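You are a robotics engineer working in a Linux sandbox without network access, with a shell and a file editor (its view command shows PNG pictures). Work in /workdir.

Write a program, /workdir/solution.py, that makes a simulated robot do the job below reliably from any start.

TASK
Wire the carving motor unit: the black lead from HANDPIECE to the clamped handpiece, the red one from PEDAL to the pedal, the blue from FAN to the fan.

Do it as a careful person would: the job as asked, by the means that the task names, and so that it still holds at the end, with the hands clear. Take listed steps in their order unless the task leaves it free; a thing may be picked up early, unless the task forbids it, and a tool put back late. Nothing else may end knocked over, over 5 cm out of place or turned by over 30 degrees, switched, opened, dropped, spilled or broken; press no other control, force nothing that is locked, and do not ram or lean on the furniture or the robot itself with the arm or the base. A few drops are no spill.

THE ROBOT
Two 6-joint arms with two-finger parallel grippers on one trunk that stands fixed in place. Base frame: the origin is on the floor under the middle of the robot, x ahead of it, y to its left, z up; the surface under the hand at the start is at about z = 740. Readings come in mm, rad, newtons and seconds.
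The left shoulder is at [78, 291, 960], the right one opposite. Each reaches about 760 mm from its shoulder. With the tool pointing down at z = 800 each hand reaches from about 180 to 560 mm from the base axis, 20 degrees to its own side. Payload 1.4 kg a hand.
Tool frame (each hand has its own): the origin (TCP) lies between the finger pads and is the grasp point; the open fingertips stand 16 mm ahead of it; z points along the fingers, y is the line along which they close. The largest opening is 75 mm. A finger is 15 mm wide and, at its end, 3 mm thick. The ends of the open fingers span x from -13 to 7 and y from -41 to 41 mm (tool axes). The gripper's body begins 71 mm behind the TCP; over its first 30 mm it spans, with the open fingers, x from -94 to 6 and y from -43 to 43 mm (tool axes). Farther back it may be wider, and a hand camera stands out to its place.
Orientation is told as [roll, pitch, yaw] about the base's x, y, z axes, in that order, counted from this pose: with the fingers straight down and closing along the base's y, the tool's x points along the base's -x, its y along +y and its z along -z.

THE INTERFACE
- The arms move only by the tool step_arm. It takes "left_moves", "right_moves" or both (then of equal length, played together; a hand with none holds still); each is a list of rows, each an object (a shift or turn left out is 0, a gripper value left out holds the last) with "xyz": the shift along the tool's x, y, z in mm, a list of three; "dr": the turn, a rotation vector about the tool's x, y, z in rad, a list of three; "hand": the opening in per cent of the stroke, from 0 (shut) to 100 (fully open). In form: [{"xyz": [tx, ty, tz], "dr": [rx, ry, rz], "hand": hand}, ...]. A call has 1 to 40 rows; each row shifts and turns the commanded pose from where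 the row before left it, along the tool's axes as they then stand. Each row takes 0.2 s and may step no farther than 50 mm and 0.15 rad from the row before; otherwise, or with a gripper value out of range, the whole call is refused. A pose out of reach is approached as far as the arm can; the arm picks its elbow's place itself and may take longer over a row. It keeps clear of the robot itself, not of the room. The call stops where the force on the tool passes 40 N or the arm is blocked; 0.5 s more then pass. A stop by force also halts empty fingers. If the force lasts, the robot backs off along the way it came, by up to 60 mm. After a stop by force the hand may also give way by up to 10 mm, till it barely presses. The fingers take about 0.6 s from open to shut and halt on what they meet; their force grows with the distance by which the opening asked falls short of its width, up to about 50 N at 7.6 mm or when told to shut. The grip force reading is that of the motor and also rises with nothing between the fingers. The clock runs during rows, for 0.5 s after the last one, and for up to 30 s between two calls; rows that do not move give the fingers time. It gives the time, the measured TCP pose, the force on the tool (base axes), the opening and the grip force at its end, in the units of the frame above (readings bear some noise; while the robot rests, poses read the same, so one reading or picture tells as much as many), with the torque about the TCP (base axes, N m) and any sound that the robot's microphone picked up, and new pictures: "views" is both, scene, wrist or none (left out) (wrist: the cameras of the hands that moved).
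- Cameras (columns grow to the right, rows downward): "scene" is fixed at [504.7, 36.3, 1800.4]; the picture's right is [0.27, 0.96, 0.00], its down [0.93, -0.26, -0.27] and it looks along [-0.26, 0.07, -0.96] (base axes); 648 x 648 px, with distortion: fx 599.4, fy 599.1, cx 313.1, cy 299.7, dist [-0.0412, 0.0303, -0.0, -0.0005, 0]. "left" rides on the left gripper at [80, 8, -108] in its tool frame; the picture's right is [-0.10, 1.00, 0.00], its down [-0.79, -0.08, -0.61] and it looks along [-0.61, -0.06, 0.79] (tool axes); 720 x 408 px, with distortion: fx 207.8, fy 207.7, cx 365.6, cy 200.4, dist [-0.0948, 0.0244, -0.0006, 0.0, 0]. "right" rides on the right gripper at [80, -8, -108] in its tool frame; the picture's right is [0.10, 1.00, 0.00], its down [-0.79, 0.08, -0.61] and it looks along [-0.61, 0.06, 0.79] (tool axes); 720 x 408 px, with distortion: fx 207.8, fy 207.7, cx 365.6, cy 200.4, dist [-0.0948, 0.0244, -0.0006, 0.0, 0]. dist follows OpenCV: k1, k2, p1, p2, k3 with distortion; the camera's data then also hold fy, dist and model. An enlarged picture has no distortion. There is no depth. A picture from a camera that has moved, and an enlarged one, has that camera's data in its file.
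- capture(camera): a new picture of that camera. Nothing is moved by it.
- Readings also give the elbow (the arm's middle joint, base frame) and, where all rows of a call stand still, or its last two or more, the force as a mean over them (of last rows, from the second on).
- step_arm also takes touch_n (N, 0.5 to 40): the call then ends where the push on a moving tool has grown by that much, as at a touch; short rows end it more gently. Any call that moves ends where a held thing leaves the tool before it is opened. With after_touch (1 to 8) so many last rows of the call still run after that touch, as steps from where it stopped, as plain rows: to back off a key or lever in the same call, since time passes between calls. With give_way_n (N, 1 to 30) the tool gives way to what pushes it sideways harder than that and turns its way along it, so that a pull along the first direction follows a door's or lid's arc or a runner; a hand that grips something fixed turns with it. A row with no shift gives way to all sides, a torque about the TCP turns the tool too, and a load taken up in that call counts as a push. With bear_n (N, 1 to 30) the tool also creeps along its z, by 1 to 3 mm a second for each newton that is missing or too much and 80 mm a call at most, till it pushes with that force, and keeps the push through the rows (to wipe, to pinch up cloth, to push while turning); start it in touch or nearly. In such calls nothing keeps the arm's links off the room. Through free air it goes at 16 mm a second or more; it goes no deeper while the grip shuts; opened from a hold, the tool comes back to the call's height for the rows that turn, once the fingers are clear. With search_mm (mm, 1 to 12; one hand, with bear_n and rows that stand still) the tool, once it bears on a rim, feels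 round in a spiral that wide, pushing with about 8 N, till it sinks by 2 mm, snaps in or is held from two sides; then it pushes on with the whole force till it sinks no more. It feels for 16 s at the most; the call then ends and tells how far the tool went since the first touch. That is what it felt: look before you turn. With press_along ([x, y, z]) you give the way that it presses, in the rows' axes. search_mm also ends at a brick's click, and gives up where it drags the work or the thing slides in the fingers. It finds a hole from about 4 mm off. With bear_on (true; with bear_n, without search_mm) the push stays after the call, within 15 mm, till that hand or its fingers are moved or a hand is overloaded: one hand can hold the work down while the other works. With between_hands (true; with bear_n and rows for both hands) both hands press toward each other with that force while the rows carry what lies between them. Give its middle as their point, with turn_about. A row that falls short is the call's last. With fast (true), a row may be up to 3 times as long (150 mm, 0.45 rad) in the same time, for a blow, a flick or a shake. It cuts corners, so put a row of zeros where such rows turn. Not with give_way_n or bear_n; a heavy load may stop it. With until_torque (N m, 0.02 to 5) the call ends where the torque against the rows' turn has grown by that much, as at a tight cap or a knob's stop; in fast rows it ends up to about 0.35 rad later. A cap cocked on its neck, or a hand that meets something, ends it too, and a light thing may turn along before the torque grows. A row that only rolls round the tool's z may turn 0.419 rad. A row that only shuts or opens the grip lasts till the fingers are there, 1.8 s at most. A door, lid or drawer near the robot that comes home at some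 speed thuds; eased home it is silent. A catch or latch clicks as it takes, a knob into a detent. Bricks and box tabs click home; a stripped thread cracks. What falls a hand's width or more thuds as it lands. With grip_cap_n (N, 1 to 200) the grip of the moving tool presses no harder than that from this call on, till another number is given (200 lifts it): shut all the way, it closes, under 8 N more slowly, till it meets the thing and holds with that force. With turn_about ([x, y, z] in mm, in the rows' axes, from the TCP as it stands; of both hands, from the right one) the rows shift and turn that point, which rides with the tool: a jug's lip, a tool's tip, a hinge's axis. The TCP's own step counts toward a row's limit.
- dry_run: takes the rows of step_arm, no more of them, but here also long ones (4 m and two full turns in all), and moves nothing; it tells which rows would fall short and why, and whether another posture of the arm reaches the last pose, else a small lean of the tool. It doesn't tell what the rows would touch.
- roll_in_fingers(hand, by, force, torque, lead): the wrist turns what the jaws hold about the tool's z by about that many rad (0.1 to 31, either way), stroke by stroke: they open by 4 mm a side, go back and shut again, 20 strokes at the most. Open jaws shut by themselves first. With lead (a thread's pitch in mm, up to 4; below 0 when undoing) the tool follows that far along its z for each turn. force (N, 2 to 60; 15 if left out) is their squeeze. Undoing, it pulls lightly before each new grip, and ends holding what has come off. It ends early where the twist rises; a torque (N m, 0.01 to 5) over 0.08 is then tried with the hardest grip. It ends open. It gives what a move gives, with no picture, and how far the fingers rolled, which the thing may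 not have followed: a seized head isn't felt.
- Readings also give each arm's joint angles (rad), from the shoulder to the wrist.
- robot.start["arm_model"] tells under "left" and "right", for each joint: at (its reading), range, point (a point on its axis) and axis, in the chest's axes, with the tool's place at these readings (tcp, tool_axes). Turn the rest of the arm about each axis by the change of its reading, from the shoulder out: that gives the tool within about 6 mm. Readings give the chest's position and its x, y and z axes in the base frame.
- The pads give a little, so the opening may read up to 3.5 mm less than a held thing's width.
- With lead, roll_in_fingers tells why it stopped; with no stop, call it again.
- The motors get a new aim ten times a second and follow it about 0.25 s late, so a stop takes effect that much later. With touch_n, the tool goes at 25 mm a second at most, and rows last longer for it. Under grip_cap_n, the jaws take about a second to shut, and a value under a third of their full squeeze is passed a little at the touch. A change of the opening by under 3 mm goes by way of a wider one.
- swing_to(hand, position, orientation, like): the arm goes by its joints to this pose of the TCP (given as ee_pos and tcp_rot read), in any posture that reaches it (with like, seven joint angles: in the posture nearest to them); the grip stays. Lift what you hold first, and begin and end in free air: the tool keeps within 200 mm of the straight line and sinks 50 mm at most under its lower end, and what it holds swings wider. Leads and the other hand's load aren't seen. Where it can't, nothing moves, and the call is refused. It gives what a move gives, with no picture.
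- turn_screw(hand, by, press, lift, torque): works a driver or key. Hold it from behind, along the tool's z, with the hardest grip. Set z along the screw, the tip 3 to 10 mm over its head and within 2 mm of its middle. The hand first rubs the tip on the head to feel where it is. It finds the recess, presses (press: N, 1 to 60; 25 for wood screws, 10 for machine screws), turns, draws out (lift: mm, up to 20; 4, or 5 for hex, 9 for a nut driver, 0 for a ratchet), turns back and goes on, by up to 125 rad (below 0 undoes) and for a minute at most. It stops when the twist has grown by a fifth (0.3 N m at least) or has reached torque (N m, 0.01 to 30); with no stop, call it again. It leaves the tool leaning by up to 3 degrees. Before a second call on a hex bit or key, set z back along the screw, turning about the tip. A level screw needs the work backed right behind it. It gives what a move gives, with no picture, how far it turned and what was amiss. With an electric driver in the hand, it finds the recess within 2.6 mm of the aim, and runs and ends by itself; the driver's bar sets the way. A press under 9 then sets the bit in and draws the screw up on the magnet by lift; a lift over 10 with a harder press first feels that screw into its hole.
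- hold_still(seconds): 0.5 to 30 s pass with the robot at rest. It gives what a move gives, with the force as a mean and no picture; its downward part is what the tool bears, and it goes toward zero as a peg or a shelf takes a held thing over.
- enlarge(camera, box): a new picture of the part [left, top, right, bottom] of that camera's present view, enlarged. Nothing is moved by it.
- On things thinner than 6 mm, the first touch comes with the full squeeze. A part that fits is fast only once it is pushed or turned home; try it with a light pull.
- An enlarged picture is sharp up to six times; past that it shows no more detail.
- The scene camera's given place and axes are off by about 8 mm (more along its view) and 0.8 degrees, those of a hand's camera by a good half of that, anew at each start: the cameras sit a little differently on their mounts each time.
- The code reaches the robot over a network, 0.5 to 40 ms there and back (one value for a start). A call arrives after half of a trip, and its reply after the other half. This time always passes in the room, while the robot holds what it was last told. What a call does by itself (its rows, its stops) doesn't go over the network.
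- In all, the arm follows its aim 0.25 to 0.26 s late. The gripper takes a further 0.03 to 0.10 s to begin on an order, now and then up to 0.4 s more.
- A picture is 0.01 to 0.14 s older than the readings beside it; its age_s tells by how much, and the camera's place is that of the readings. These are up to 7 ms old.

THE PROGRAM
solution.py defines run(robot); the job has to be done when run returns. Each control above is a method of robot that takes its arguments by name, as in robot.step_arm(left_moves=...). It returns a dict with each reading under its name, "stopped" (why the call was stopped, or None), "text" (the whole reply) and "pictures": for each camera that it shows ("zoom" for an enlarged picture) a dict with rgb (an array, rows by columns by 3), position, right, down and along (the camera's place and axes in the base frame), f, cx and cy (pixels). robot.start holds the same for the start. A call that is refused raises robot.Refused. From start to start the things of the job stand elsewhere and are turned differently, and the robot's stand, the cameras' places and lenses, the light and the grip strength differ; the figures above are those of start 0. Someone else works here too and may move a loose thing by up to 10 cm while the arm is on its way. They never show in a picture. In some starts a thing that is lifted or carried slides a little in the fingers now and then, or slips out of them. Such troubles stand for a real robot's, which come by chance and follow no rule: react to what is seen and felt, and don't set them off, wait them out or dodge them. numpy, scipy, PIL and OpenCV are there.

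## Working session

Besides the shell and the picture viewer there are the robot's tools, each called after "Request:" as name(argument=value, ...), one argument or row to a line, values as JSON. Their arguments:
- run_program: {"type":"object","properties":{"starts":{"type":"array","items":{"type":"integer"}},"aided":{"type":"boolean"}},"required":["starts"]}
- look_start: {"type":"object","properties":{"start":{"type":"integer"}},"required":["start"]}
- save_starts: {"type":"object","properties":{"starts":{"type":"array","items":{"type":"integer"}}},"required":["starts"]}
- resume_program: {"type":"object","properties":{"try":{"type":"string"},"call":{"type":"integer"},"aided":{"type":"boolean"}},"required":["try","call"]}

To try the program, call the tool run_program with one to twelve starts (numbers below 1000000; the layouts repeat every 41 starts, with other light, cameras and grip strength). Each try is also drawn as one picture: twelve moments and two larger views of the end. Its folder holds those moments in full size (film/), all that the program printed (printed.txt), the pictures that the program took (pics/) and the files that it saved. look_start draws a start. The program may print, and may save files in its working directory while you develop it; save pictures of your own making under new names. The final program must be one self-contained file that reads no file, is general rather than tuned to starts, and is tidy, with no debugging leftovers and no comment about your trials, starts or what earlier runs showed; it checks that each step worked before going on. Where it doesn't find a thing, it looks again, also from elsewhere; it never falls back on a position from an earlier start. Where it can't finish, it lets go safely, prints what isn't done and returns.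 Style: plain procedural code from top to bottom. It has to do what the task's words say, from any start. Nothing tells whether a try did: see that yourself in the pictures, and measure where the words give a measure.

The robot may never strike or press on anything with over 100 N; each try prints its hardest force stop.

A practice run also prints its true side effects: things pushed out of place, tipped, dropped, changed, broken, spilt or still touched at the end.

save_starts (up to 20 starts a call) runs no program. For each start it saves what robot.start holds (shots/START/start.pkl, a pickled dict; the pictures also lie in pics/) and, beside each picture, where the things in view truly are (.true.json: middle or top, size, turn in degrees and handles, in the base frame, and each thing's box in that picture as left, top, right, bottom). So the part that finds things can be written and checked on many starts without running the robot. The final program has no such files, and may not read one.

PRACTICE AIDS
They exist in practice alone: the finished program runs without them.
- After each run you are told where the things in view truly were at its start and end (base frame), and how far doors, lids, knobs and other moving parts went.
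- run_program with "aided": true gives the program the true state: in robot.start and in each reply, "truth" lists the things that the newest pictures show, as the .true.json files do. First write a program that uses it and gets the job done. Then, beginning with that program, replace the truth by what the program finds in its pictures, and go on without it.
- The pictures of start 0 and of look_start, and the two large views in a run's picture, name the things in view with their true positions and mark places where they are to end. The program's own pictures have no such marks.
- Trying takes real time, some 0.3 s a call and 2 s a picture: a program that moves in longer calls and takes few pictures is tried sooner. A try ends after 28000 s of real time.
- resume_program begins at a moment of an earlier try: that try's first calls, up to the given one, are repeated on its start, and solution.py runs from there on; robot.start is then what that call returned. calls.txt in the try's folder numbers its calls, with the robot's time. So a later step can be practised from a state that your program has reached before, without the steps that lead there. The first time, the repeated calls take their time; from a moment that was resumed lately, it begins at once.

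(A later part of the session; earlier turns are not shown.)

```bash
cd /workdir && cat src/d_plugs.py src/y_setup.py src/z_main.py
```

```text
# ---------------------------------------------------------------- leads and plugs

def bench_view(picture, low, high, cell, height=PLUG_HALF[2]):
    """The picture laid on the bench between two corners: its points, and masks of wood and of each lead."""
    points = grid((BENCH + height) * Z, X, np.arange(low[0], high[0], cell), Y, np.arange(low[1], high[1], cell))
    colours, shown = sample(picture, points)
    eye, axes = viewpoint(picture)
    rays = (points - eye) @ axes
    shown &= (rays[..., 1] < -0.15 * rays[..., 2]) | (np.abs(rays[..., 0]) > 0.75 * rays[..., 2])
    shown &= ~at_devices(points, -5)
    bench = shown & on_bench(points)
    view = {"points": points, "cell": cell, "eye": eye, "shown": shown}
    if bench.sum() < 100:
        return dict(view, **{name: bench & False for name in ("wood", *LEADS)})
    tint = (cv2.GaussianBlur(colours, (0, 0), 0.7) + 2) / np.median(colours[bench] + 2, axis=0)
    view["wood"] = shown & (np.abs(np.log(tint / tint[..., :1])) < [1, 0.15, 0.25]).all(2) & (tint[..., 0] > 0.5)
    weight = (view["wood"] & bench)[..., None].astype(np.float32)
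    window = (int(50 / cell),) * 2
    red, green, blue = (tint * (cv2.blur(weight, window)[..., None] + 0.02) / (cv2.blur(tint * weight, window) + 0.02)).transpose(2, 0, 1)
    shown &= on_bench(points, -2)
    view["red"] = shown & (green < 0.75) & (red > 1.3 * green)
    view["blue"] = shown & (red < 0.75) & (blue - red > 0.45)
    bluish = cv2.dilate(view["blue"].astype(np.uint8), disc(2 / cell)).astype(bool)
    dark = (red < 0.62) & (blue > 1.2 * red) | (red < 0.56) & ~at_devices(points, 11) & on_bench(points, 2)
    view["black"] = shown & dark & ~bluish & ~view["red"]
    for colour in LEADS:
        labels, _ = ndimage.label(cv2.morphologyEx(view[colour].astype(np.uint8), cv2.MORPH_OPEN, disc(1 / cell)))
        view[colour] = (labels > 0) & (np.bincount(labels.ravel())[labels] > 40 / cell ** 2)
    return view


def at_devices(points, margin):
    """Which points lie in the row of devices, its front moved out by margin."""
    return np.any([(points[..., 0] > low[0] - margin) & (points[..., 1] > low[1] - 26) & (points[..., 1] < high[1] + 26)
                   for low, high in device_boxes() if low[2] < BENCH], axis=0)


def on_bench(points, margin=0):
    low, high = state["bench"]
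    return ((points[..., :2] > low + margin) & (points[..., :2] < high - margin)).all(-1)


def plug_pattern(view, middle, yaw):
    """What a plug should look like in the view: positive on its outline's inside, negative just outside."""
    reach = int(42 / view["cell"])
    axes = np.array([heading(yaw), heading(yaw + 90), Z])

    def outline(points):
        rays = middle + points @ axes - view["eye"]
        flat = view["eye"] + rays * (middle[2] - view["eye"][2]) / rays[:, 2:] - middle
        hull = cv2.convexHull(np.round((flat[:, 1::-1] / view["cell"] + reach) * 16).astype(np.int32))
        return cv2.fillConvexPoly(np.zeros((2 * reach + 1,) * 2, np.uint8), hull, 1, shift=4)

    body = outline(np.vstack([corners(0, PLUG_HALF - 2 + 2 * axis) for axis in np.eye(3)]))
    tail = outline(corners(-22 * X, [8, 2, 2])) & ~body
    band = cv2.dilate(body | outline(corners(22 * X, [4, 1, 1])), disc(4 / view["cell"]))
    band &= ~body & ~outline(corners(-22 * X, [8, 4, 4]))
    return ((body + tail) / (body + tail).sum() - band / band.sum()).astype(np.float32)


def disc(radius):
    return cv2.getStructuringElement(cv2.MORPH_ELLIPSE, (2 * int(radius) + 1,) * 2)


def find_plugs(view, colour):
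    """The plugs of a colour that lie in the view, best first."""
    others = np.any([view[other] for other in LEADS if other != colour], axis=0) | ~view["shown"]
    edge = int(56 / view["cell"])
    evidence = np.pad(view[colour] + 0.3 * others, edge, constant_values=0.3).astype(np.float32)
    filled = ring_mean(view[colour].astype(np.float32), 0, 9 / view["cell"])
    filled = cv2.GaussianBlur(filled, (0, 0), 3 / view["cell"])
    plugs = []
    for _ in range(8):
        row, column = np.unravel_index(filled.argmax(), filled.shape)
        if filled[row, column] < 0.45:
            break
        cv2.circle(filled, (int(column), int(row)), int(20 / view["cell"]), 0, -1)
        middle, patch = view["points"][row, column], evidence[row:row + 2 * edge + 1, column:column + 2 * edge + 1]

        def fit(yaw):
            scores = cv2.matchTemplate(patch, plug_pattern(view, middle, yaw), cv2.TM_CCORR)
            shift = (np.array(np.unravel_index(scores.argmax(), scores.shape)) - len(scores) // 2) * view["cell"]
            return {"colour": colour, "score": scores.max(), "middle": middle + np.r_[shift, 0], "yaw": yaw}

        rough = max(map(fit, range(-180, 180, 12)), key=lambda plug: plug["score"])
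        yaws = rough["yaw"] + np.arange(-12, 13, 1.5)
        scores = ndimage.gaussian_filter1d([fit(yaw)["score"] for yaw in yaws], 1.5, mode="nearest")
        plugs.append(fit(yaws[scores.argmax()]))
    return distinct([plug for plug in plugs if plug["score"] > 0.55])


def distinct(plugs):
    plugs = sorted(plugs, key=lambda plug: -plug["score"])
    return [plug for index, plug in enumerate(plugs)
            if all(np.linalg.norm(plug["middle"] - better["middle"]) > 22 for better in plugs[:index])]


def measure_bench(views):
    """The corners of the wooden bench top in front of the devices."""
    wood = np.any([view["wood"] for view in views], axis=0)
    spans = []
    for axis in (1, 0):
        counts = ndimage.median_filter(wood.sum(axis), 9)
        labels, _ = ndimage.label(counts > 0.4 * counts.max())
        spans.append(np.flatnonzero(labels == np.bincount(labels)[1:].argmax() + 1)[[0, -1]])
    low, high = views[0]["points"][tuple(spans)][:, :2]
    return low + 4, np.array([state["bench"][1][0], high[1] - 4])


def note_view(view):
    """Bring the map of the leads up to date where the view shows the bench; give the loose plugs in it."""
    plugs = []
    for colour in LEADS:
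        old = state["map"][colour]
        cells = (old - view["points"][0, 0, :2]).T / view["cell"]
        hidden = ndimage.map_coordinates(view["shown"].astype(np.uint8), cells, order=0) == 0
        thin = np.s_[::round(2 / view["cell"]), ::round(2 / view["cell"])]
        state["map"][colour] = np.vstack([old[hidden], view["points"][thin][view[colour][thin]][:, :2]])
        plugs += find_plugs(view, colour)
    seated = [state["sockets"][name] - 20 * X - view["eye"] for name in state["plugged"]]
    return [plug for plug in plugs
            if all(np.linalg.norm(np.cross(unit(plug["middle"] - view["eye"]), ray)) > 14 for ray in seated)]


def stretch_near(colour, middle, yaw):
    """The stretch of mapped cable nearest to a point, given like a plug that heads roughly toward yaw."""
    points, centre = state["map"][colour], middle[:2]
    for _ in range(3):
        distances = np.linalg.norm(points - centre, axis=1)
        near = points[distances < min(distances.min(initial=99), 30) + 11]
        if len(near) < 8:
            return None
        centre = near.mean(0)
    way = np.linalg.svd(near - centre, full_matrices=False)[2][0]
    way = way if way @ heading(yaw)[:2] > 0 else -way
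    return {"colour": colour, "cable": True, "middle": np.r_[centre, BENCH + PLUG_HALF[2]], "yaw": bearing(way)}


def look_near(hand, plug, reach=60):
    """Look closely at where a plug or stretch of cable should lie; how it lies, or None."""
    colour, middle = plug["colour"], plug["middle"]
    picture = shoot(hand, corners(middle, [reach, reach, 0]))
    seen = note_view(bench_view(picture, middle - 1.5 * reach, middle + 1.5 * reach, 0.5))
    if "cable" in plug:
        return stretch_near(colour, middle, plug["yaw"])
    seen = [other for other in seen if other["colour"] == colour and np.linalg.norm(other["middle"] - middle) < reach]
    return min(seen, key=lambda other: np.linalg.norm(other["middle"] - middle) - 100 * other["score"], default=None)


def map_bench(shift=(0, 0, 0)):
    """Look down on the bench with each hand: which sockets are still filled, and the loose plugs by colour."""
    sockets = np.array(list(state["sockets"].values()))
    low, high = sockets.min(0) - [260, 220, 0], sockets.max(0) + [0, 260, 0]
    pictures = []
    for hand in sorted(SIDE, key=lambda hand: tool_pose(hand)[0][2]):
        middle = np.array([np.median(sockets[:, 0]) - 105, (low[1] + high[1]) / 2 + SIDE[hand] * 200, BENCH])
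        travel(hand, middle + [-58, 0, 235] + shift, attitude(15, SIDE[hand] * 5))
        pictures.append(shoot(hand, corners(middle, [120, 270, 0])))
    if "bench" not in state:
        state["bench"] = low[:2] + [130, 220], high[:2] + [100, -260]
        state["bench"] = measure_bench([bench_view(picture, low, high, 1) for picture in pictures])
    for name, picture in itertools.product(sorted(state["plugged"]), pictures):
        if any(score > 5 for score, _, _ in find_holes(picture, state["sockets"][name], 8, 8, 0.5)):
            state["plugged"].discard(name)
    plugs = []
    for picture in pictures:
        view = bench_view(picture, low, high, 1)
        plugs += [dict(plug, score=plug["score"] - abs(plug["middle"][1] - view["eye"][1]) / 2000) for plug in note_view(view)]
    return {colour: distinct([plug for plug in plugs if plug["colour"] == colour])[:len(set(pair) - state["plugged"])]
            for colour, pair in LEADS.items()}


def prepare(robot):
    start = robot.start
    state.clear()
    state.update(robot=robot, angles={}, sounds="", sockets={}, plugged=set(), map={colour: np.zeros((0, 2)) for colour in LEADS})
    note(start)
    chest, chest_axes = np.array(start["chest position"]), np.array(start["chest axes"])
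    for hand in SIDE:
        given = {key: np.array(value, float) for key, value in start["arm_model"][hand].items()}
        model = {"at": given["at"][JOINTS], "range": given["range"][JOINTS],
                 "point": chest + given["point"][JOINTS] @ chest_axes, "axis": unit(given["axis"][JOINTS] @ chest_axes),
                 "tcp": chest + given["tcp"] @ chest_axes, "tool": turn(turn_vector((given["tool_axes"] @ chest_axes).T))}
        lens = start["pictures"][hand]
        tcp, axes = read_pose(hand)
        camera = turn(turn_vector(axes.T @ np.array([lens["right"], lens["down"], lens["along"]]).T))
        own = dict(model=model, lens=lens, mount=((lens["position"] - tcp) @ axes, camera), errors=np.zeros(18),
                   aim=(tcp, axes), aim_known=True, command=state["angles"][hand], lag=np.tile(FRICTION_LAG, (2, 1)),
                   edges=[], tips=[], sightings=[], touches=[])
        for key, value in own.items():
            state.setdefault(key, {})[hand] = value


def wire_up():
    """Fill the sockets in their order, looking the bench over before each step and after the last."""
    tries, tidied, unseen = (dict.fromkeys(ORDER, 0) for _ in range(3))
    view = VIEW_SHIFTS[0]
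    for _ in range(ROUNDS):
        assigned = assign_plugs(map_bench(view))
        name = next((name for name in ORDER if name not in state["plugged"]), None)
        if name is None:
            return
        view = VIEW_SHIFTS[0]
        trapped = [other for other, plug in assigned.items()
                   if name in sockets_between(plug["middle"][1], other, 10) and tidied[other] < 2]
        if trapped:
            tidied[trapped[-1]] += 1
            shift(assigned[trapped[-1]], trapped[-1], anchor_of(trapped[-1], assigned))
        elif name not in assigned:
            unseen[name] += 1
            view = VIEW_SHIFTS[unseen[name] % len(VIEW_SHIFTS)]
            if unseen[name] > 1:
                haul(None, name, anchor_of(name, assigned))
        else:
            tries[name] += 1
            if tries[name] % 5:
                connect(assigned[name], name, anchor_of(name, assigned), lay_first=tries[name] % 5 == 3)
            else:
                haul(None, name, anchor_of(name, assigned))


def run(robot):
    prepare(robot)
    for hand in SIDE:
        park(hand)
    for hand in SIDE:
        look_round(hand)
    if any(survey_sockets(np.array(offset)) for offset in VIEW_SHIFTS):
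        map_bench()
        for hand in SIDE:
            touch_bench(hand)
        wire_up()
    for hand in sorted(SIDE, key=lambda hand: tool_pose(hand)[0][2]):
        park(hand)
    for name in ORDER:
        if name not in state["plugged"]:
            print("Not done: no plug is in the socket", name)
```

```bash
cd /workdir && cat src/b_calib.py src/c_sockets.py src/dev.py src/devtrace.py
```

```text
# ---------------------------------------------------------------- calibration

def note_edges(hand):
    """Record the straight edges in view; most run along an axis of the bench frame."""
    picture = shoot(hand)
    grey = (255 * (cv2.cvtColor(picture["rgb"], cv2.COLOR_RGB2GRAY) / 255) ** 0.7).astype(np.uint8)
    segments = cv2.createLineSegmentDetector().detect(grey)[0]
    if segments is None:
        return
    starts, ends = segments[:, 0, :2], segments[:, 0, 2:]
    lengths = np.linalg.norm(ends - starts, axis=1)
    middles = (starts + ends) / 2 - [picture["cx"], picture["cy"]]
    on_gripper = (middles[:, 1] > -35) & (np.abs(middles[:, 0]) < 150)
    keep = ~on_gripper & (lengths > 14)
    if keep.any():
        normals = unit(np.cross(to_rays(picture, starts[keep]), to_rays(picture, ends[keep])))
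        state["edges"][hand].append((picture["angles"], normals, np.hypot(0.006, 0.35 / lengths[keep])))


def note_fingertips(hand):
    """Record where the camera sees its own open fingertips, dark against the wall."""
    half = finger_gap(hand) / 2 + 1.3
    tcp, axes = tool_pose(hand)
    picture = shoot(hand, tcp + corners([TIP_X, 0, TIP_Z], [0, half + 20, 25]) @ axes.T)
    camera = mount(hand)
    for side in (1, -1):
        tip = np.array([TIP_X, side * half, TIP_Z])
        points = grid(tip, camera[1][:, 1], np.arange(-15, 15, 0.2), Y, np.arange(-15, 15, 0.2))
        grey = cv2.GaussianBlur(sample(picture, points, camera)[0].mean(2), (0, 0), 1)
        labels, _ = ndimage.label(grey < (np.percentile(grey[-5:], 5) + np.median(grey)) / 2)
        finger = (labels == labels[-1, grey[-1].argmin()]) & (labels > 0)
        rows, columns = np.nonzero(finger)
        if len(rows) and rows.min() > 0 and finger[rows.min():rows.min() + 6].sum(1).max() < 30:
            seen = points[rows.min(), int(round(columns[rows < rows.min() + 6].mean()))]
            state["tips"][hand].append((tip, unit(seen - camera[0]) @ camera[1]))


def misfit(hand, errors, sockets, edges):
    """How badly the arm's errors and the socket places explain what this hand saw and touched."""
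    parts = [errors / ERROR_SPREAD]
    angles, index, normals, directions, weights = edges
    _, axes = camera_poses(hand, angles, errors)
    parts.append(np.einsum("ni,nij,nj->n", directions, axes[index], normals) * weights)
    place, camera = mount(hand, errors)
    parts += [(unit(tip - place) - camera @ ray) / 0.002 for tip, ray in state["tips"][hand]]
    if state["sightings"][hand]:
        names, angles, rays = zip(*state["sightings"][hand])
        places, axes = camera_poses(hand, np.array(angles), errors)
        away = np.array([sockets[name] for name in names]) - places
        reach = np.linalg.norm(away, axis=1, keepdims=True)
        parts.append(((away - reach * np.einsum("nij,nj->ni", axes, rays)) / (0.3 + 0.003 * reach)).ravel())
    for angles, gap in state["touches"][hand]:
        tcp, axes, _, _ = chain(hand, angles, errors)
        parts.append(tcp[:, 2] - tip_depth(axes, gap) - BENCH)
    return np.concatenate(parts)


def matched_edges(hand, slack):
    """Give each recorded edge the bench axis it best runs along, and a weight."""
    angles, normals, spreads = zip(*state["edges"][hand])
    index = np.repeat(np.arange(len(angles)), [len(part) for part in normals])
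    normals, spread = np.vstack(normals), np.hypot(np.concatenate(spreads), slack)
    off = np.abs(np.einsum("nij,nj->ni", camera_poses(hand, np.array(angles))[1][index], normals))
    weights = 0.5 / spread / (1 + (off.min(1) / spread / 1.5) ** 2)
    return np.array(angles), index, normals, np.eye(3)[off.argmin(1)], weights


def calibrate(slacks=(0,)):
    """Fit both arms' errors and the socket places to all that was recorded."""
    names = list(state["sockets"])
    heights = [BENCH + SOCKET_HEIGHT[name] for name in names]

    def unpack(values):
        return dict(zip(SIDE, values[:36].reshape(2, 18) * ERROR_SPREAD)), dict(zip(names, values[36:].reshape(-1, 3)))

    def residuals(values, edges):
        errors, sockets = unpack(values)
        return np.concatenate([misfit(hand, errors[hand], sockets, edges[hand]) for hand in SIDE]
                              + [(values[38::3] - heights) / 1.0])

    for slack in slacks:
        values = np.concatenate([state["errors"][hand] / ERROR_SPREAD for hand in SIDE] + list(state["sockets"].values()))
        edges = {hand: matched_edges(hand, slack) for hand in SIDE}
        fit = least_squares(residuals, values, args=(edges,), loss="soft_l1", f_scale=2, max_nfev=40, ftol=1e-4)
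        state["errors"], state["sockets"] = unpack(fit.x)


def look_round(hand):
    """Let the hand see its fingertips and the room's edges from several postures."""
    side = SIDE[hand]
    travel(hand, np.array([330, side * 130, BENCH + 240]), attitude(55), gap=STROKE)
    note_fingertips(hand)
    travel(hand, np.array([300, side * 80, BENCH + 170]), attitude(35, -side * 80), gap=OPEN)
    note_edges(hand)
    travel(hand, np.array([300, side * 380, BENCH + 190]), attitude(22, side * 65))
    note_edges(hand)
    park(hand)
    note_edges(hand)


def touch_bench(hand):
    """Feel the bench's height with the fingertips at a spot that is free of leads."""
    low, high = state["bench"]
    spots = grid(BENCH * Z, X, np.arange(low[0] + 30, high[0], 15), Y, np.arange(low[1] + 40, high[1] - 40, 20)).reshape(-1, 3)
    axes = attitude(25)
    places = spots - axes @ [TIP_X, 0, TIP_Z]
    merit = np.minimum(room_from_leads(spots), 35) - np.abs(spots[:, 1] - SIDE[hand] * 120) / 30
    merit[~usable(hand, places, np.tile(axes, (len(spots), 1, 1)), 15)] = -np.inf
    if np.isfinite(merit.max()):
        place = places[merit.argmax()]
        park(OTHER[hand])
        travel(hand, place + 20 * Z, axes, gap=OPEN)
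        for depth in (9, 15, 21):
            move(hand, place - depth * Z, axes, pace=6)
            if tool_pose(hand)[0][2] > place[2] - depth + 5:
                state["touches"][hand].append((state["angles"][hand], finger_gap(hand)))
                break
    calibrate()


# ---------------------------------------------------------------- sockets

def ring_mean(image, inner, outer):
    """Mean over a ring (radii in pixels) round each pixel."""
    span = np.arange(-int(outer), int(outer) + 1)
    radius = np.hypot(span[:, None], span)
    kernel = ((radius >= inner) & (radius <= outer)).astype(np.float32)
    return cv2.filter2D(image, -1, kernel / kernel.sum())


def find_holes(picture, middle, half_width, half_height, cell):
    """Dark holes in even surroundings on the upright plane through middle, best first: (score, place, kind)."""
    points = grid(middle, Z, np.arange(-half_height - 14, half_height + 14, cell),
                  Y, np.arange(-half_width - 14, half_width + 14, cell))
    colours, shown = sample(picture, points)
    grey = colours[..., :2].mean(2)
    around = ring_mean(grey, 5 / cell, 8.3 / cell)
    uneven = np.sqrt(np.maximum(ring_mean(cv2.blur(grey, (3, 3)) ** 2, 5 / cell, 8.3 / cell) - around ** 2, 0))
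    darkness = around - ring_mean(grey, 0, 2.6 / cell)
    score = darkness / (uneven + 0.04 * around + 0.5) * (ring_mean(shown.astype(np.float32), 0, 12 / cell) > 0.99)
    edge = int(14 / cell)
    peaks = (score > 3) & (score == ndimage.maximum_filter(score, edge))
    holes = []
    for row, column in np.argwhere(peaks[edge:-edge, edge:-edge]) + edge:
        near = np.s_[row - edge:row + edge + 1, column - edge:column + edge + 1]
        radius = np.linalg.norm(points[near] - points[row, column], axis=2)
        weights = np.clip((around[row, column] - grey[near]) / darkness[row, column], 0.3, 0.7) - 0.3
        place = np.average(points[near][radius < 4.5], axis=0, weights=weights[radius < 4.5])
        red, _, blue = colours[near][(radius > 5) & (radius < 8)].mean(0)
        ringed = np.median(grey[near][(radius > 11.7) & (radius < 13)]) < 0.82 * around[row, column]
        holes.append((score[row, column], place, "fan" if blue < 0.3 * red else "ring" if ringed else "handpiece"))
    return sorted(holes, key=lambda hole: -hole[0])


def sweep_for_sockets(picture):
    """The sockets in a picture, each placed where its ray comes down to a socket's height."""
    eye, _ = viewpoint(picture)
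    found = []
    for x in np.arange(eye[0] + 140, eye[0] + 480, 28):
        for _, seen, kind in find_holes(picture, np.array([x, eye[1], BENCH + 35]), 300, 26, 0.7):
            place = eye + (seen - eye) * (BENCH + SOCKET_HEIGHT.get(kind, 35) - eye[2]) / (seen[2] - eye[2])
            found += [hole for hole in find_holes(picture, place, 3, 3, 0.35)[:1] if hole[2] == kind]
    found.sort(key=lambda hole: -hole[0])
    return [(*hole, picture) for index, hole in enumerate(found)
            if all(abs(hole[1][1] - better[1][1]) > 25 for better in found[:index])]


def label_ink(picture, socket):
    """How much lettering stands over a socket of the unit; it grows with the length of the word."""
    grey = sample(picture, grid(socket, Z, np.arange(17, 35, 0.5), Y, np.arange(-32, 32, 0.5)))[0].mean(2)
    return (cv2.morphologyEx(grey, cv2.MORPH_TOPHAT, np.ones((9, 9))) > 0.35 * np.median(grey)).any(0).mean()


def name_sockets(holes):
    """Group the holes of several pictures into the six sockets, by name; None unless all are there."""
    groups = []
    for hole in sorted(holes, key=lambda hole: -hole[0]):
        same = [group for group in groups if (np.abs(group[0][1] - hole[1])[:2] < [60, 32]).all()]
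        same[0].append(hole) if same else groups.append([hole])
    groups.sort(key=lambda group: -sum(hole[0] for hole in group))
    kinds = {kind: [group for group in groups if group[0][2] == kind] for kind in ("ring", "fan", "handpiece")}
    if len(kinds["ring"]) < 4 or not kinds["fan"] or not kinds["handpiece"]:
        return None
    middle = np.median([group[0][1][1] for group in kinds["ring"][:4]])
    *panel, pedal = sorted(kinds["ring"][:4], key=lambda group: abs(group[0][1][1] - middle))
    panel.sort(key=lambda group: np.median([label_ink(picture, place) for _, place, _, picture in group]))
    words = sorted((pair[0] for pair in LEADS.values()), key=len)
    return dict(zip(words, panel), pedal=pedal, fan=kinds["fan"][0], handpiece=kinds["handpiece"][0])


def note_sighting(name, picture, place):
    eye, axes = viewpoint(picture)
    state["sightings"][picture["hand"]].append((name, picture["angles"], unit(place - eye) @ axes))


def sight_socket(hand, name, tip, axes):
    """Look at a socket past the held plug, from both sides; where this hand finds it, or None."""
    sightings = state["sightings"][hand]
    first = len(sightings)
    for number, offset in enumerate(SIGHTING_PLACES):
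        if number == 2 and len(sightings) > first or not holds_plug(hand):
            break
        travel(hand, state["sockets"][name] + offset - axes @ tip, axes, floor=BENCH if number else CARRY, pace=25)
        picture = shoot(hand, corners(state["sockets"][name], [0, 35, 35]))
        for _, place, _ in find_holes(picture, state["sockets"][name], 14, 14, 0.3)[:1]:
            note_sighting(name, picture, place)
    if len(sightings) == first:
        return None
    calibrate()
    _, angles, rays = zip(*sightings[first:])
    eyes, cameras = camera_poses(hand, np.array(angles))
    pulls = [np.eye(3) - np.outer(camera @ ray, camera @ ray) for camera, ray in zip(cameras, rays)] + [0.02 * np.eye(3)]
    return np.linalg.solve(sum(pulls), sum(pull @ point for pull, point in zip(pulls, [*eyes, state["sockets"][name]])))


def survey_sockets(shift):
    """Look along the row of devices with each hand and place the six sockets; False if one isn't found."""
    pictures = []
    for hand, side in SIDE.items():
        for y in (30, 190, 350):
            travel(hand, np.array([312, side * y, BENCH + 170]) + shift, attitude(42), gap=OPEN)
            note_edges(hand)
            pictures.append(shoot(hand, corners([480, side * y, BENCH + 40], [110, 170, 30])))
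        park(hand)
    state.update(sockets={}, sightings={hand: [] for hand in SIDE})
    calibrate((0.08, 0.05, 0.03, 0.015, 0.005, 0))
    named = name_sockets([hole for picture in pictures for hole in sweep_for_sockets(picture)])
    if named is None:
        return False
    for name, holes in named.items():
        state["sockets"][name] = holes[0][1]
        for _, place, _, picture in holes:
            note_sighting(name, picture, place)
    calibrate((0, 0))
    return True




# ================= development harness
import pickle as _pickle, time as _time, traceback as _tb, copy as _copy, sys as _sys
np.set_printoptions(precision=1, suppress=True, linewidth=200)
_LOG = []
_OUT = open('trace.txt', 'w')
def _say(*a): print(*a, file=_OUT, flush=True)
def _snap():
    return _copy.deepcopy({k: v for k, v in state.items() if k not in ('robot', 'lens', 'reply')})
class _Rec:
    def __init__(s, r): s.r = r; s.start = r.start; s.Refused = r.Refused; s.n = 0; s.truth = r.start.get('truth'); s.known = {t['name']: t for t in s.truth or []}
    def __getattr__(s, name):
        def f(**k):
            r = getattr(s.r, name)(**k); s.n += 1
            if r.get('pictures') and 'truth' in r: s.truth = r['truth']; s.known.update({t['name']: t for t in s.truth})
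            _LOG.append(dict(kind='call', n=s.n, name=name, args=k, reply={a: b for a, b in r.items() if a != 'pictures'}, command=_copy.deepcopy(state.get('command')), errors=_copy.deepcopy(state.get('errors')), stack=[x.name for x in _tb.extract_stack()[-8:-1]]))
            extra = [l for l in r['text'].split('\n') if not l.startswith(('time', 'left_', 'right_', 'chest', 'stops so far')) and 'joints allow' not in l]
            if extra and name not in ('enlarge', 'capture'): _say('   #%d' % s.n, r.get('time'), [e[:170] for e in extra])
            return r
        return f
_shoot = shoot
def shoot(hand, points=None):
    p = _shoot(hand, points)
    d = dict(p); d['rgb'] = cv2.imencode('.png', p['rgb'])[1]
    _LOG.append(dict(kind='pic', n=state['robot'].n, by=_sys._getframe(1).f_code.co_name, pic=d, points=points, truth=state['robot'].truth, gap=finger_gap(hand), errors=_copy.deepcopy(state['errors']), sockets=_copy.deepcopy(state['sockets']), plugged=set(state['plugged'])))
    return p
def _short(v):
    if isinstance(v, np.ndarray):
        if v.shape == (3, 3): return 'att' + str(Rotation.from_matrix(v @ FINGERS_DOWN).as_euler('yxz', degrees=True).round())
        return str(v) if v.size < 8 else 'arr'
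    if isinstance(v, dict): return 'pic' if 'rgb' in v else '{' + ','.join('%s:%s' % (k, _short(x)) for k, x in v.items()) + '}'
    if isinstance(v, (list, tuple)): return '(' + ', '.join(_short(x) for x in v) + ')'
    if isinstance(v, (float, np.floating)): return '%.2f' % v
    return str(v)
def _trace(name):
    f = globals()[name]
    def g(*a, **k):
        r = f(*a, **k)
        _say('#%d t=%.0f %s(%s) -> %s' % (state['robot'].n, state['reply']['time'], name, ', '.join(x for x in a if isinstance(x, str)), _short(r)[:700]))
        if name in _AFTER: _AFTER[name](r, *a, **k)
        return r
    globals()[name] = g
_AFTER = {}
exec(open('/workdir/src/devtrace.py').read())
_run = run
def run(robot):
    t = _time.time(); c = _time.process_time()
    try: _run(_Rec(robot)); _verdict(state["robot"])
    except Exception: print(_tb.format_exc()[-600:]); _say(_tb.format_exc())
    print('real %.0f s, cpu %.0f s, pics %d' % (_time.time() - t, _time.process_time() - c, sum(e['kind'] == 'pic' for e in _LOG)))
    _pickle.dump(dict(start=robot.start, log=_LOG, state=_snap()), open('log.pkl', 'wb'))
def _true(colour, near):
    L = [t for t in state['robot'].truth or [] if t['name'] == colour + ' plug']
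    return min(L, key=lambda t: np.linalg.norm(np.array(t['centre']) - near)) if L else None
def _tsock():
    h = state['sockets']['HANDPIECE']; x0 = round((h[0] + 62.5 - 21) / 50) * 50 + 21; y0 = round((h[1] - 10) / 50) * 50 + 10
    return {k: np.array(v) for k, v in dict(HANDPIECE=(x0-62.5,y0,780),PEDAL=(x0-62.5,y0-78,780),FAN=(x0-62.5,y0+78,780),handpiece=(x0-96.5,y0-210,785),pedal=(x0-72.5,y0-350,764),fan=(x0-47.5,y0+225,772)).items()}
def _after_look(r, hand, plug, *a):
    t = _true(plug['colour'], plug['middle'])
    if t: _say('      true', t['centre'], t['tilt'], 'err', None if r is None else r['middle'] - t['centre'])
def _after_line(r, hand, tip, target, axes):
    name = min(state['sockets'], key=lambda n: np.linalg.norm(state['sockets'][n] - target))
    e = dict(kind='aim', n=state['robot'].n, name=name, hand=hand, tip=tip, target=target, pose=tool_pose(hand), true=None, tsock=_tsock()[name], sock=state['sockets'][name])
    if state['robot'].truth:
        shoot(hand, corners(target, [30, 30, 20]))
        t = e['true'] = _true([c for c, p in LEADS.items() if name in p][0], target)
        if t: _say('      true tip', np.array(t['centre']) + [25, 0, 0] - _tsock()[name], t['tilt'], 'model', pin_place(hand, tip) - state['sockets'][name])
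    _LOG.append(e)
def _after_press(r, hand, tip, hole, axes):
    aim = [e for e in _LOG if e['kind'] == 'aim'][-1]; aim['ok'] = r
    calls = [e for e in _LOG if e['kind'] == 'call' and e['n'] > aim['n'] and e['name'] == 'step_arm']
    tcp, ax, _, _ = chain(hand, np.array([c['reply'][hand + '_joint angles'] for c in calls])[:, JOINTS])
    aim['path'] = tcp + ax @ tip - hole
    _say('      path', ' '.join('%.1f,%.0f,%.0f%s' % (*p, '*' * ('heard' in c['reply'])) for p, c in zip(aim['path'], calls)))
def _after_gap(r, hand, gap):
    tcp, axes = tool_pose(hand)
    _say('      pose', _short((tcp, axes)), 'tip z %.1f' % (tcp[2] - tip_depth(axes, 14) - BENCH))
_AFTER.update(look_near=_after_look, line_up=_after_line, press_home=_after_press, set_gap=_after_gap)
for _n in 'survey_sockets map_bench look_near sight_socket plan_plugging plan_shift plan_haul pick line_up press_home set_gap'.split(): _trace(_n)
def _verdict(robot):
    aims = [e for e in _LOG if e['kind'] == 'aim']
    print('t=%.0f' % state['reply']['time'], 'maps', sum(e['kind'] == 'pic' and e['by'] == 'map_bench' for e in _LOG) // 2, 'presses', [sum(e['name'] == n for e in aims) for n in ORDER])
```

```bash
cd /workdir && ls && cat off.py t23.py t25.py aims.py maps.py tr.sh pw.py
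```

```text
aims.py
build.sh
bx.sh
ed.py
exp.py
exp_head.py
exp_head2.py
lib.py
maps.py
mont.py
off.py
pics
pv.py
pw.py
runs
shots
solution.py
src
start0
t1.py
t10.py
t11.py
t12.py
t13.py
t14.py
t15.py
t16.py
t17.py
t18.py
t19.py
t2.py
t20.py
t21.py
t22.py
t23.py
t24.py
t25.py
t26.py
t3.py
t4.py
t5.py
t6.py
t7.py
t8.py
t9.py
tmp
tr.sh
import pickle,types,time,sys,glob,copy
_parts=sorted(glob.glob('/workdir/src/[a-w]_*.py'))+['/workdir/src/y_setup.py']
for _f in _parts: exec(compile(open(_f).read(),_f,'exec'))
np.set_printoptions(precision=1,suppress=True,linewidth=200)
LAY={0:(521,110),1:(521,-40),2:(571,160),3:(571,110),4:(571,-40),5:(521,10),6:(521,-40),7:(521,60),8:(521,10),9:(571,110),10:(621,-40),11:(521,-40),12:(621,160),13:(521,110),14:(621,210),15:(521,110),16:(571,160),17:(471,110),18:(571,110),19:(471,110)}
def true_sockets(s):
    x0,y0=LAY[s%41]
    return {k:np.array(v,float) for k,v in dict(HANDPIECE=(x0-62.5,y0,780),PEDAL=(x0-62.5,y0-78,780),FAN=(x0-62.5,y0+78,780),handpiece=(x0-96.5,y0-210,785),pedal=(x0-72.5,y0-350,764),fan=(x0-47.5,y0+225,772)).items()}
def load(run):
    d=pickle.load(open('/workdir/runs/%s/log.pkl'%run,'rb'))
    prepare(types.SimpleNamespace(start=d['start']))
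    state.update(d['state'])
    pics=[e for e in d['log'] if e['kind']=='pic']
    for e in pics: e['pic']['rgb']=cv2.imdecode(e['pic']['rgb'],-1)
    return d,pics
def save(ims,cols=1,name='/workdir/tmp/m.png',scale=1):
    ims=[np.clip(np.dstack([i]*3) if i.ndim==2 else i,0,255).astype(np.uint8) for i in ims]
    h=max(i.shape[0] for i in ims)+2;w=max(i.shape[1] for i in ims)+2
    M=np.zeros((h*((len(ims)+cols-1)//cols),w*cols,3),np.uint8)
    for k,i in enumerate(ims): M[k//cols*h:k//cols*h+i.shape[0],k%cols*w:k%cols*w+i.shape[1]]=i
    if scale!=1: M=cv2.resize(M,None,fx=scale,fy=scale,interpolation=cv2.INTER_AREA if scale<1 else cv2.INTER_NEAREST)
    cv2.imwrite(name,M[...,::-1])
def true_plugs(truth):
    return [(t['name'].split()[0],np.array(t['centre'])) for t in truth if t['name'].endswith('plug')]
def paint(view,pic,plugs=()):
    c=sample(pic,view['points'])[0]*(0.35+0.4*view['wood']+0.25*view['shown'])[...,None]
    c[view['red']]=(255,0,0);c[view['blue']]=(0,80,255);c[view['black']]=(0,160,0)
    c=np.ascontiguousarray(c)
    for p in plugs:
        px=lambda q:tuple(((q-view['points'][0,0])[1::-1]/view['cell']).round().astype(int).tolist())
        cv2.line(c,px(p['middle']),px(p['middle']+25*heading(p['yaw'])),(255,255,255),1); cv2.circle(c,px(p['middle']),2,(255,255,255),-1)
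    return c[::-1,::-1]
exec(open('off.py').read())
for run,k,name in [('012_start8',5,'handpiece'),('012_start17',6,'handpiece'),('012_start0',5,'fan'),('012_start0',1,'FAN'),('012_start17',1,'FAN'),('012_start17',1,'PEDAL'),('012_start12',1,'HANDPIECE')]:
    d,pics=load(run)
    M=[e for e in pics if e['by']=='map_bench']; P=[]
    state['map']={c:np.zeros((0,2)) for c in LEADS}
    for e in M[2*k:2*k+2]:
        state.update(errors=e['errors'],sockets=e['sockets'],plugged=e['plugged'])
        S=np.array(list(state['sockets'].values())); low,high=S.min(0)-[260,220,0],S.max(0)+[0,260,0]
        P+=note_view(bench_view(e['pic'],low,high,1))
    loose={c:distinct([p for p in P if p['colour']==c])[:len(set(pair)-state['plugged'])] for c,pair in LEADS.items()}
    a=assign_plugs(loose); colour=[c for c,p in LEADS.items() if name in p][0]
    print(run,name,state['sockets'][name],a.get(name))
    t=time.time()
    if name in a: print('  shift',plan_shift(a[name],name,anchor_of(name,a)),round(time.time()-t,1))
    t=time.time(); print('  haul',plan_haul(colour,a.get(name),name,anchor_of(name,a)),round(time.time()-t,1))
exec(open('off.py').read())
for run in sorted(glob.glob('runs/016_*'))+['runs/012_start12']:
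    d,pics=load(run[5:])
    M=[e for e in pics if e['by']=='map_bench']; P=[]
    state['map']={c:np.zeros((0,2)) for c in LEADS}
    for e in M[2:4]:
        state.update(errors=e['errors'],sockets=e['sockets'],plugged=e['plugged'])
        S=np.array(list(state['sockets'].values())); low,high=S.min(0)-[260,220,0],S.max(0)+[0,260,0]
        P+=note_view(bench_view(e['pic'],low,high,1))
    a=assign_plugs({c:distinct([p for p in P if p['colour']==c])[:2] for c in LEADS})
    o=[]
    for n in ORDER:
        p=a[n]; G=plugging_grasps(n); g=[g for g in G if surely_graspable(g,p)]
        why='%s%d'%(g[0]['hand'][0],g[0]['lean']) if g else 'CLEAR' if any(graspable(g,p['middle'],p['yaw'],-99)[0] for g in G) else 'REACH(%.0f,%.0f,%.0f)'%(*p['middle'][:2],p['yaw'])
        o.append(why+'+crowd'*int(room_for_fingers(p['colour'],p['middle'],p['yaw'])[0]<17))
    print(run[9:],o)
print(state['model']['left']['range'].round(2).tolist())
yaws=np.arange(-150,151,5)
for lean in (27,44):
  for x in (280,400,520):
    o=[]
    for y in (-200,-50,100,250,400,550):
        g=dict(hand='left',lean=lean,ahead=14,roll=0,flip=0,lift=0); ok=graspable(g,[[x,y,747.5]]*len(yaws),yaws,-999)
        o.append('%d..%d'%(yaws[ok].min(),yaws[ok].max())+'*'*int(np.diff(yaws[ok]).max(initial=5)>5) if ok.any() else '-')
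    print(lean,x,o)
import sys
exec(open('off.py').read())
for run in sorted(glob.glob('runs/%s_start*'%sys.argv[1])):
    d=pickle.load(open(run+'/log.pkl','rb')); last=None
    for e in d['log']:
        if e['kind']!='aim': continue
        first=last is None or not np.array_equal(last['tip'],e['tip']); last=e
        if not first and not e.get('ok'): continue
        if len(sys.argv)>2 and first and e.get('ok'): continue
        t=e['true']; lean=-Rotation.from_matrix(e['pose'][1]@FINGERS_DOWN).as_euler('yxz',degrees=True)[0]
        print(run[14:],e['n'],e['name'],e['hand'][0],'%.0f'%lean,'OK' if e.get('ok') else '--',t and (np.array(t['centre'])+[25,0,0]-e['tsock']).astype(int),t and t['tilt'],' '.join('%.0f'%p[0] for p in e.get('path',[])), np.abs(e['path'][:,1:]).max(0).round() if 'path' in e else '')
# maps.py cols scale run[:first-last] ... : the bench at each mapping, with what was done after it
import sys
exec(open('off.py').read())
ims=[]
for a in sys.argv[3:]:
    run,_,span=a.partition(':'); d,pics=load('%s_start%s'%tuple(run.split('.')))
    M=[e for e in pics if e['by']=='map_bench']; lo,hi=map(int,(span or '1-99').split('-'))
    h=state['sockets']['HANDPIECE']; o=np.r_[h[0]+25,h[1]+450,747.5]; cell=1.5
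    g=grid(o,-X,np.arange(0,290,cell),-Y,np.arange(0,960,cell))
    px=lambda q:(int((o[1]-q[1])/cell),int((o[0]-q[0])/cell))
    for k in range(lo,min(hi+1,len(M)//2)):
        l,r=sorted(M[2*k:2*k+2],key=lambda e:e['pic']['hand']); state['errors']=l['errors']
        a_,b_=sample(l['pic'],g)[0],sample(r['pic'],g)[0]; w=g.shape[1]//2
        im=np.ascontiguousarray((255*(np.hstack([a_[:,:w],b_[:,w:]])/230).clip(0,1)**.8).astype(np.uint8))
        n0=M[2*k+1]['n']; n1=M[2*k+2]['n'] if 2*k+2<len(M) else 1e9; prev=None
        for e in d['log']:
            if e['kind']=='call' and n0<e['n']<n1 and 'set_gap' in e['stack']:
                hd='left' if 'left_moves' in e['args'] else 'right'; p=px(chain(hd,np.array(e['reply'][hd+'_joint angles'])[JOINTS])[0][0])
                col=(0,255,0) if hd=='left' else (255,255,0)
                if e['args'][hd+'_moves'][0]['hand']==0: prev=p; cv2.circle(im,p,6,col,1)
                elif prev: cv2.arrowedLine(im,prev,p,col,1,tipLength=8/(np.hypot(*np.subtract(p,prev))+8))
        cv2.putText(im,'%s/%d #%d'%(run[4:],k,n0),(3,14),0,.5,(255,255,255),1); ims.append(im)
save(ims,int(sys.argv[1]),scale=float(sys.argv[2]))
sed -e 's/colour://g; s/score://g; s/middle://g; s/hand://g; s/ 747.5//g; s/\.00//g; s/  */ /g' runs/$1/trace.txt | grep -v "^ .[0-9]* [0-9.]* ..[a-z]* joints allow[^,]*,[^,]*$" | cut -c1-${2:-260}
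# pw.py cols scale run:n,n,n ... : the pictures at or last before these calls
import sys
exec(open('off.py').read())
ims=[]
for a in sys.argv[3:]:
  run,ns=a.split(':'); d,pics=load(run if '_' in run else '%s_start%s'%tuple(run.split('.')))
  for n in ns.split(','):
    n,_,k=n.partition('~'); i=max(j for j,e in enumerate(pics) if e['n']<=int(n))
    for e in pics[i-int(k or 1)+1:i+1]:
        im=np.ascontiguousarray((255*(e['pic']['rgb'][::-1,::-1]/255)**.75).astype(np.uint8)); cv2.putText(im,'%s #%d'%(run,e['n']),(5,28),0,1,(255,255,0),2); ims.append(im)
save(ims,int(sys.argv[1]),scale=float(sys.argv[2]))
```

View /workdir/start0/pics/000_scene.png

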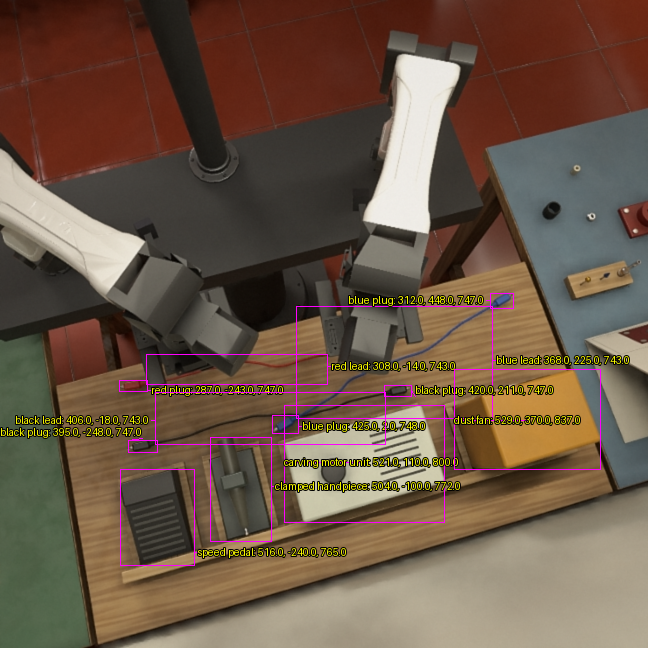

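```bash
cd /workdir && python maps.py 2 1 016.0:1-1 016.1:1-1 016.4:1-1 016.8:1-1 016.10:1-1 016.14:1-1 016.17:1-1 016.19:1-1 && cp tmp/m.png tmp/m1.png && python t25.py
```

```text
start0 ['CLEAR', 'r18', 'r44', 'REACH(282,-246,-94)', 'CLEAR+crowd', 'l48']
start1 ['r44', 'REACH(294,-180,-105)', 'CLEAR', 'r36', 'l44', 'REACH(345,216,87)']
start10 ['r44', 'CLEAR+crowd', 'r44', 'r36', 'REACH(493,-207,-88)+crowd', 'REACH(487,256,90)']
start14 ['l44', 'l36', 'CLEAR+crowd', 'REACH(501,-147,-93)', 'l44', 'l48']
start17 ['r44+crowd', 'r18+crowd', 'CLEAR', 'r27', 'l44', 'l48']
start19 ['r44', 'REACH(251,-239,-93)', 'r44', 'CLEAR', 'l44', 'CLEAR']
start4 ['r44', 'CLEAR', 'r44', 'r36', 'CLEAR', 'CLEAR']
start8 ['r44', 'r27', 'CLEAR+crowd', 'r36', 'l44', 'CLEAR']
start12 ['l44', 'r36+crowd', 'r48', 'r18', 'l44+crowd', 'CLEAR']
[[-2.58, 3.02], [-1.54, 2.06], [0.03, 3.05], [-1.54, 1.54], [0.03, 3.11], [-2.06, 2.06]]
27 280 ['-130..0', '-150..45', '-140..60', '-110..85', '-75..125', '-55..150']
27 400 ['-', '-145..55', '-135..75', '-110..95', '-85..120', '-65..140']
27 520 ['-', '-80..5', '-115..70', '-110..100', '-90..115', '-55..110']
44 280 ['-140..5', '-150..35', '-130..45', '-95..70*', '-60..110*', '-40..140']
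44 400 ['-110..-5', '-135..45', '-120..65', '-100..85', '-75..110', '-55..130']
44 520 ['-', '-100..25', '-110..60', '-100..85', '-80..105', '-55..110']
```

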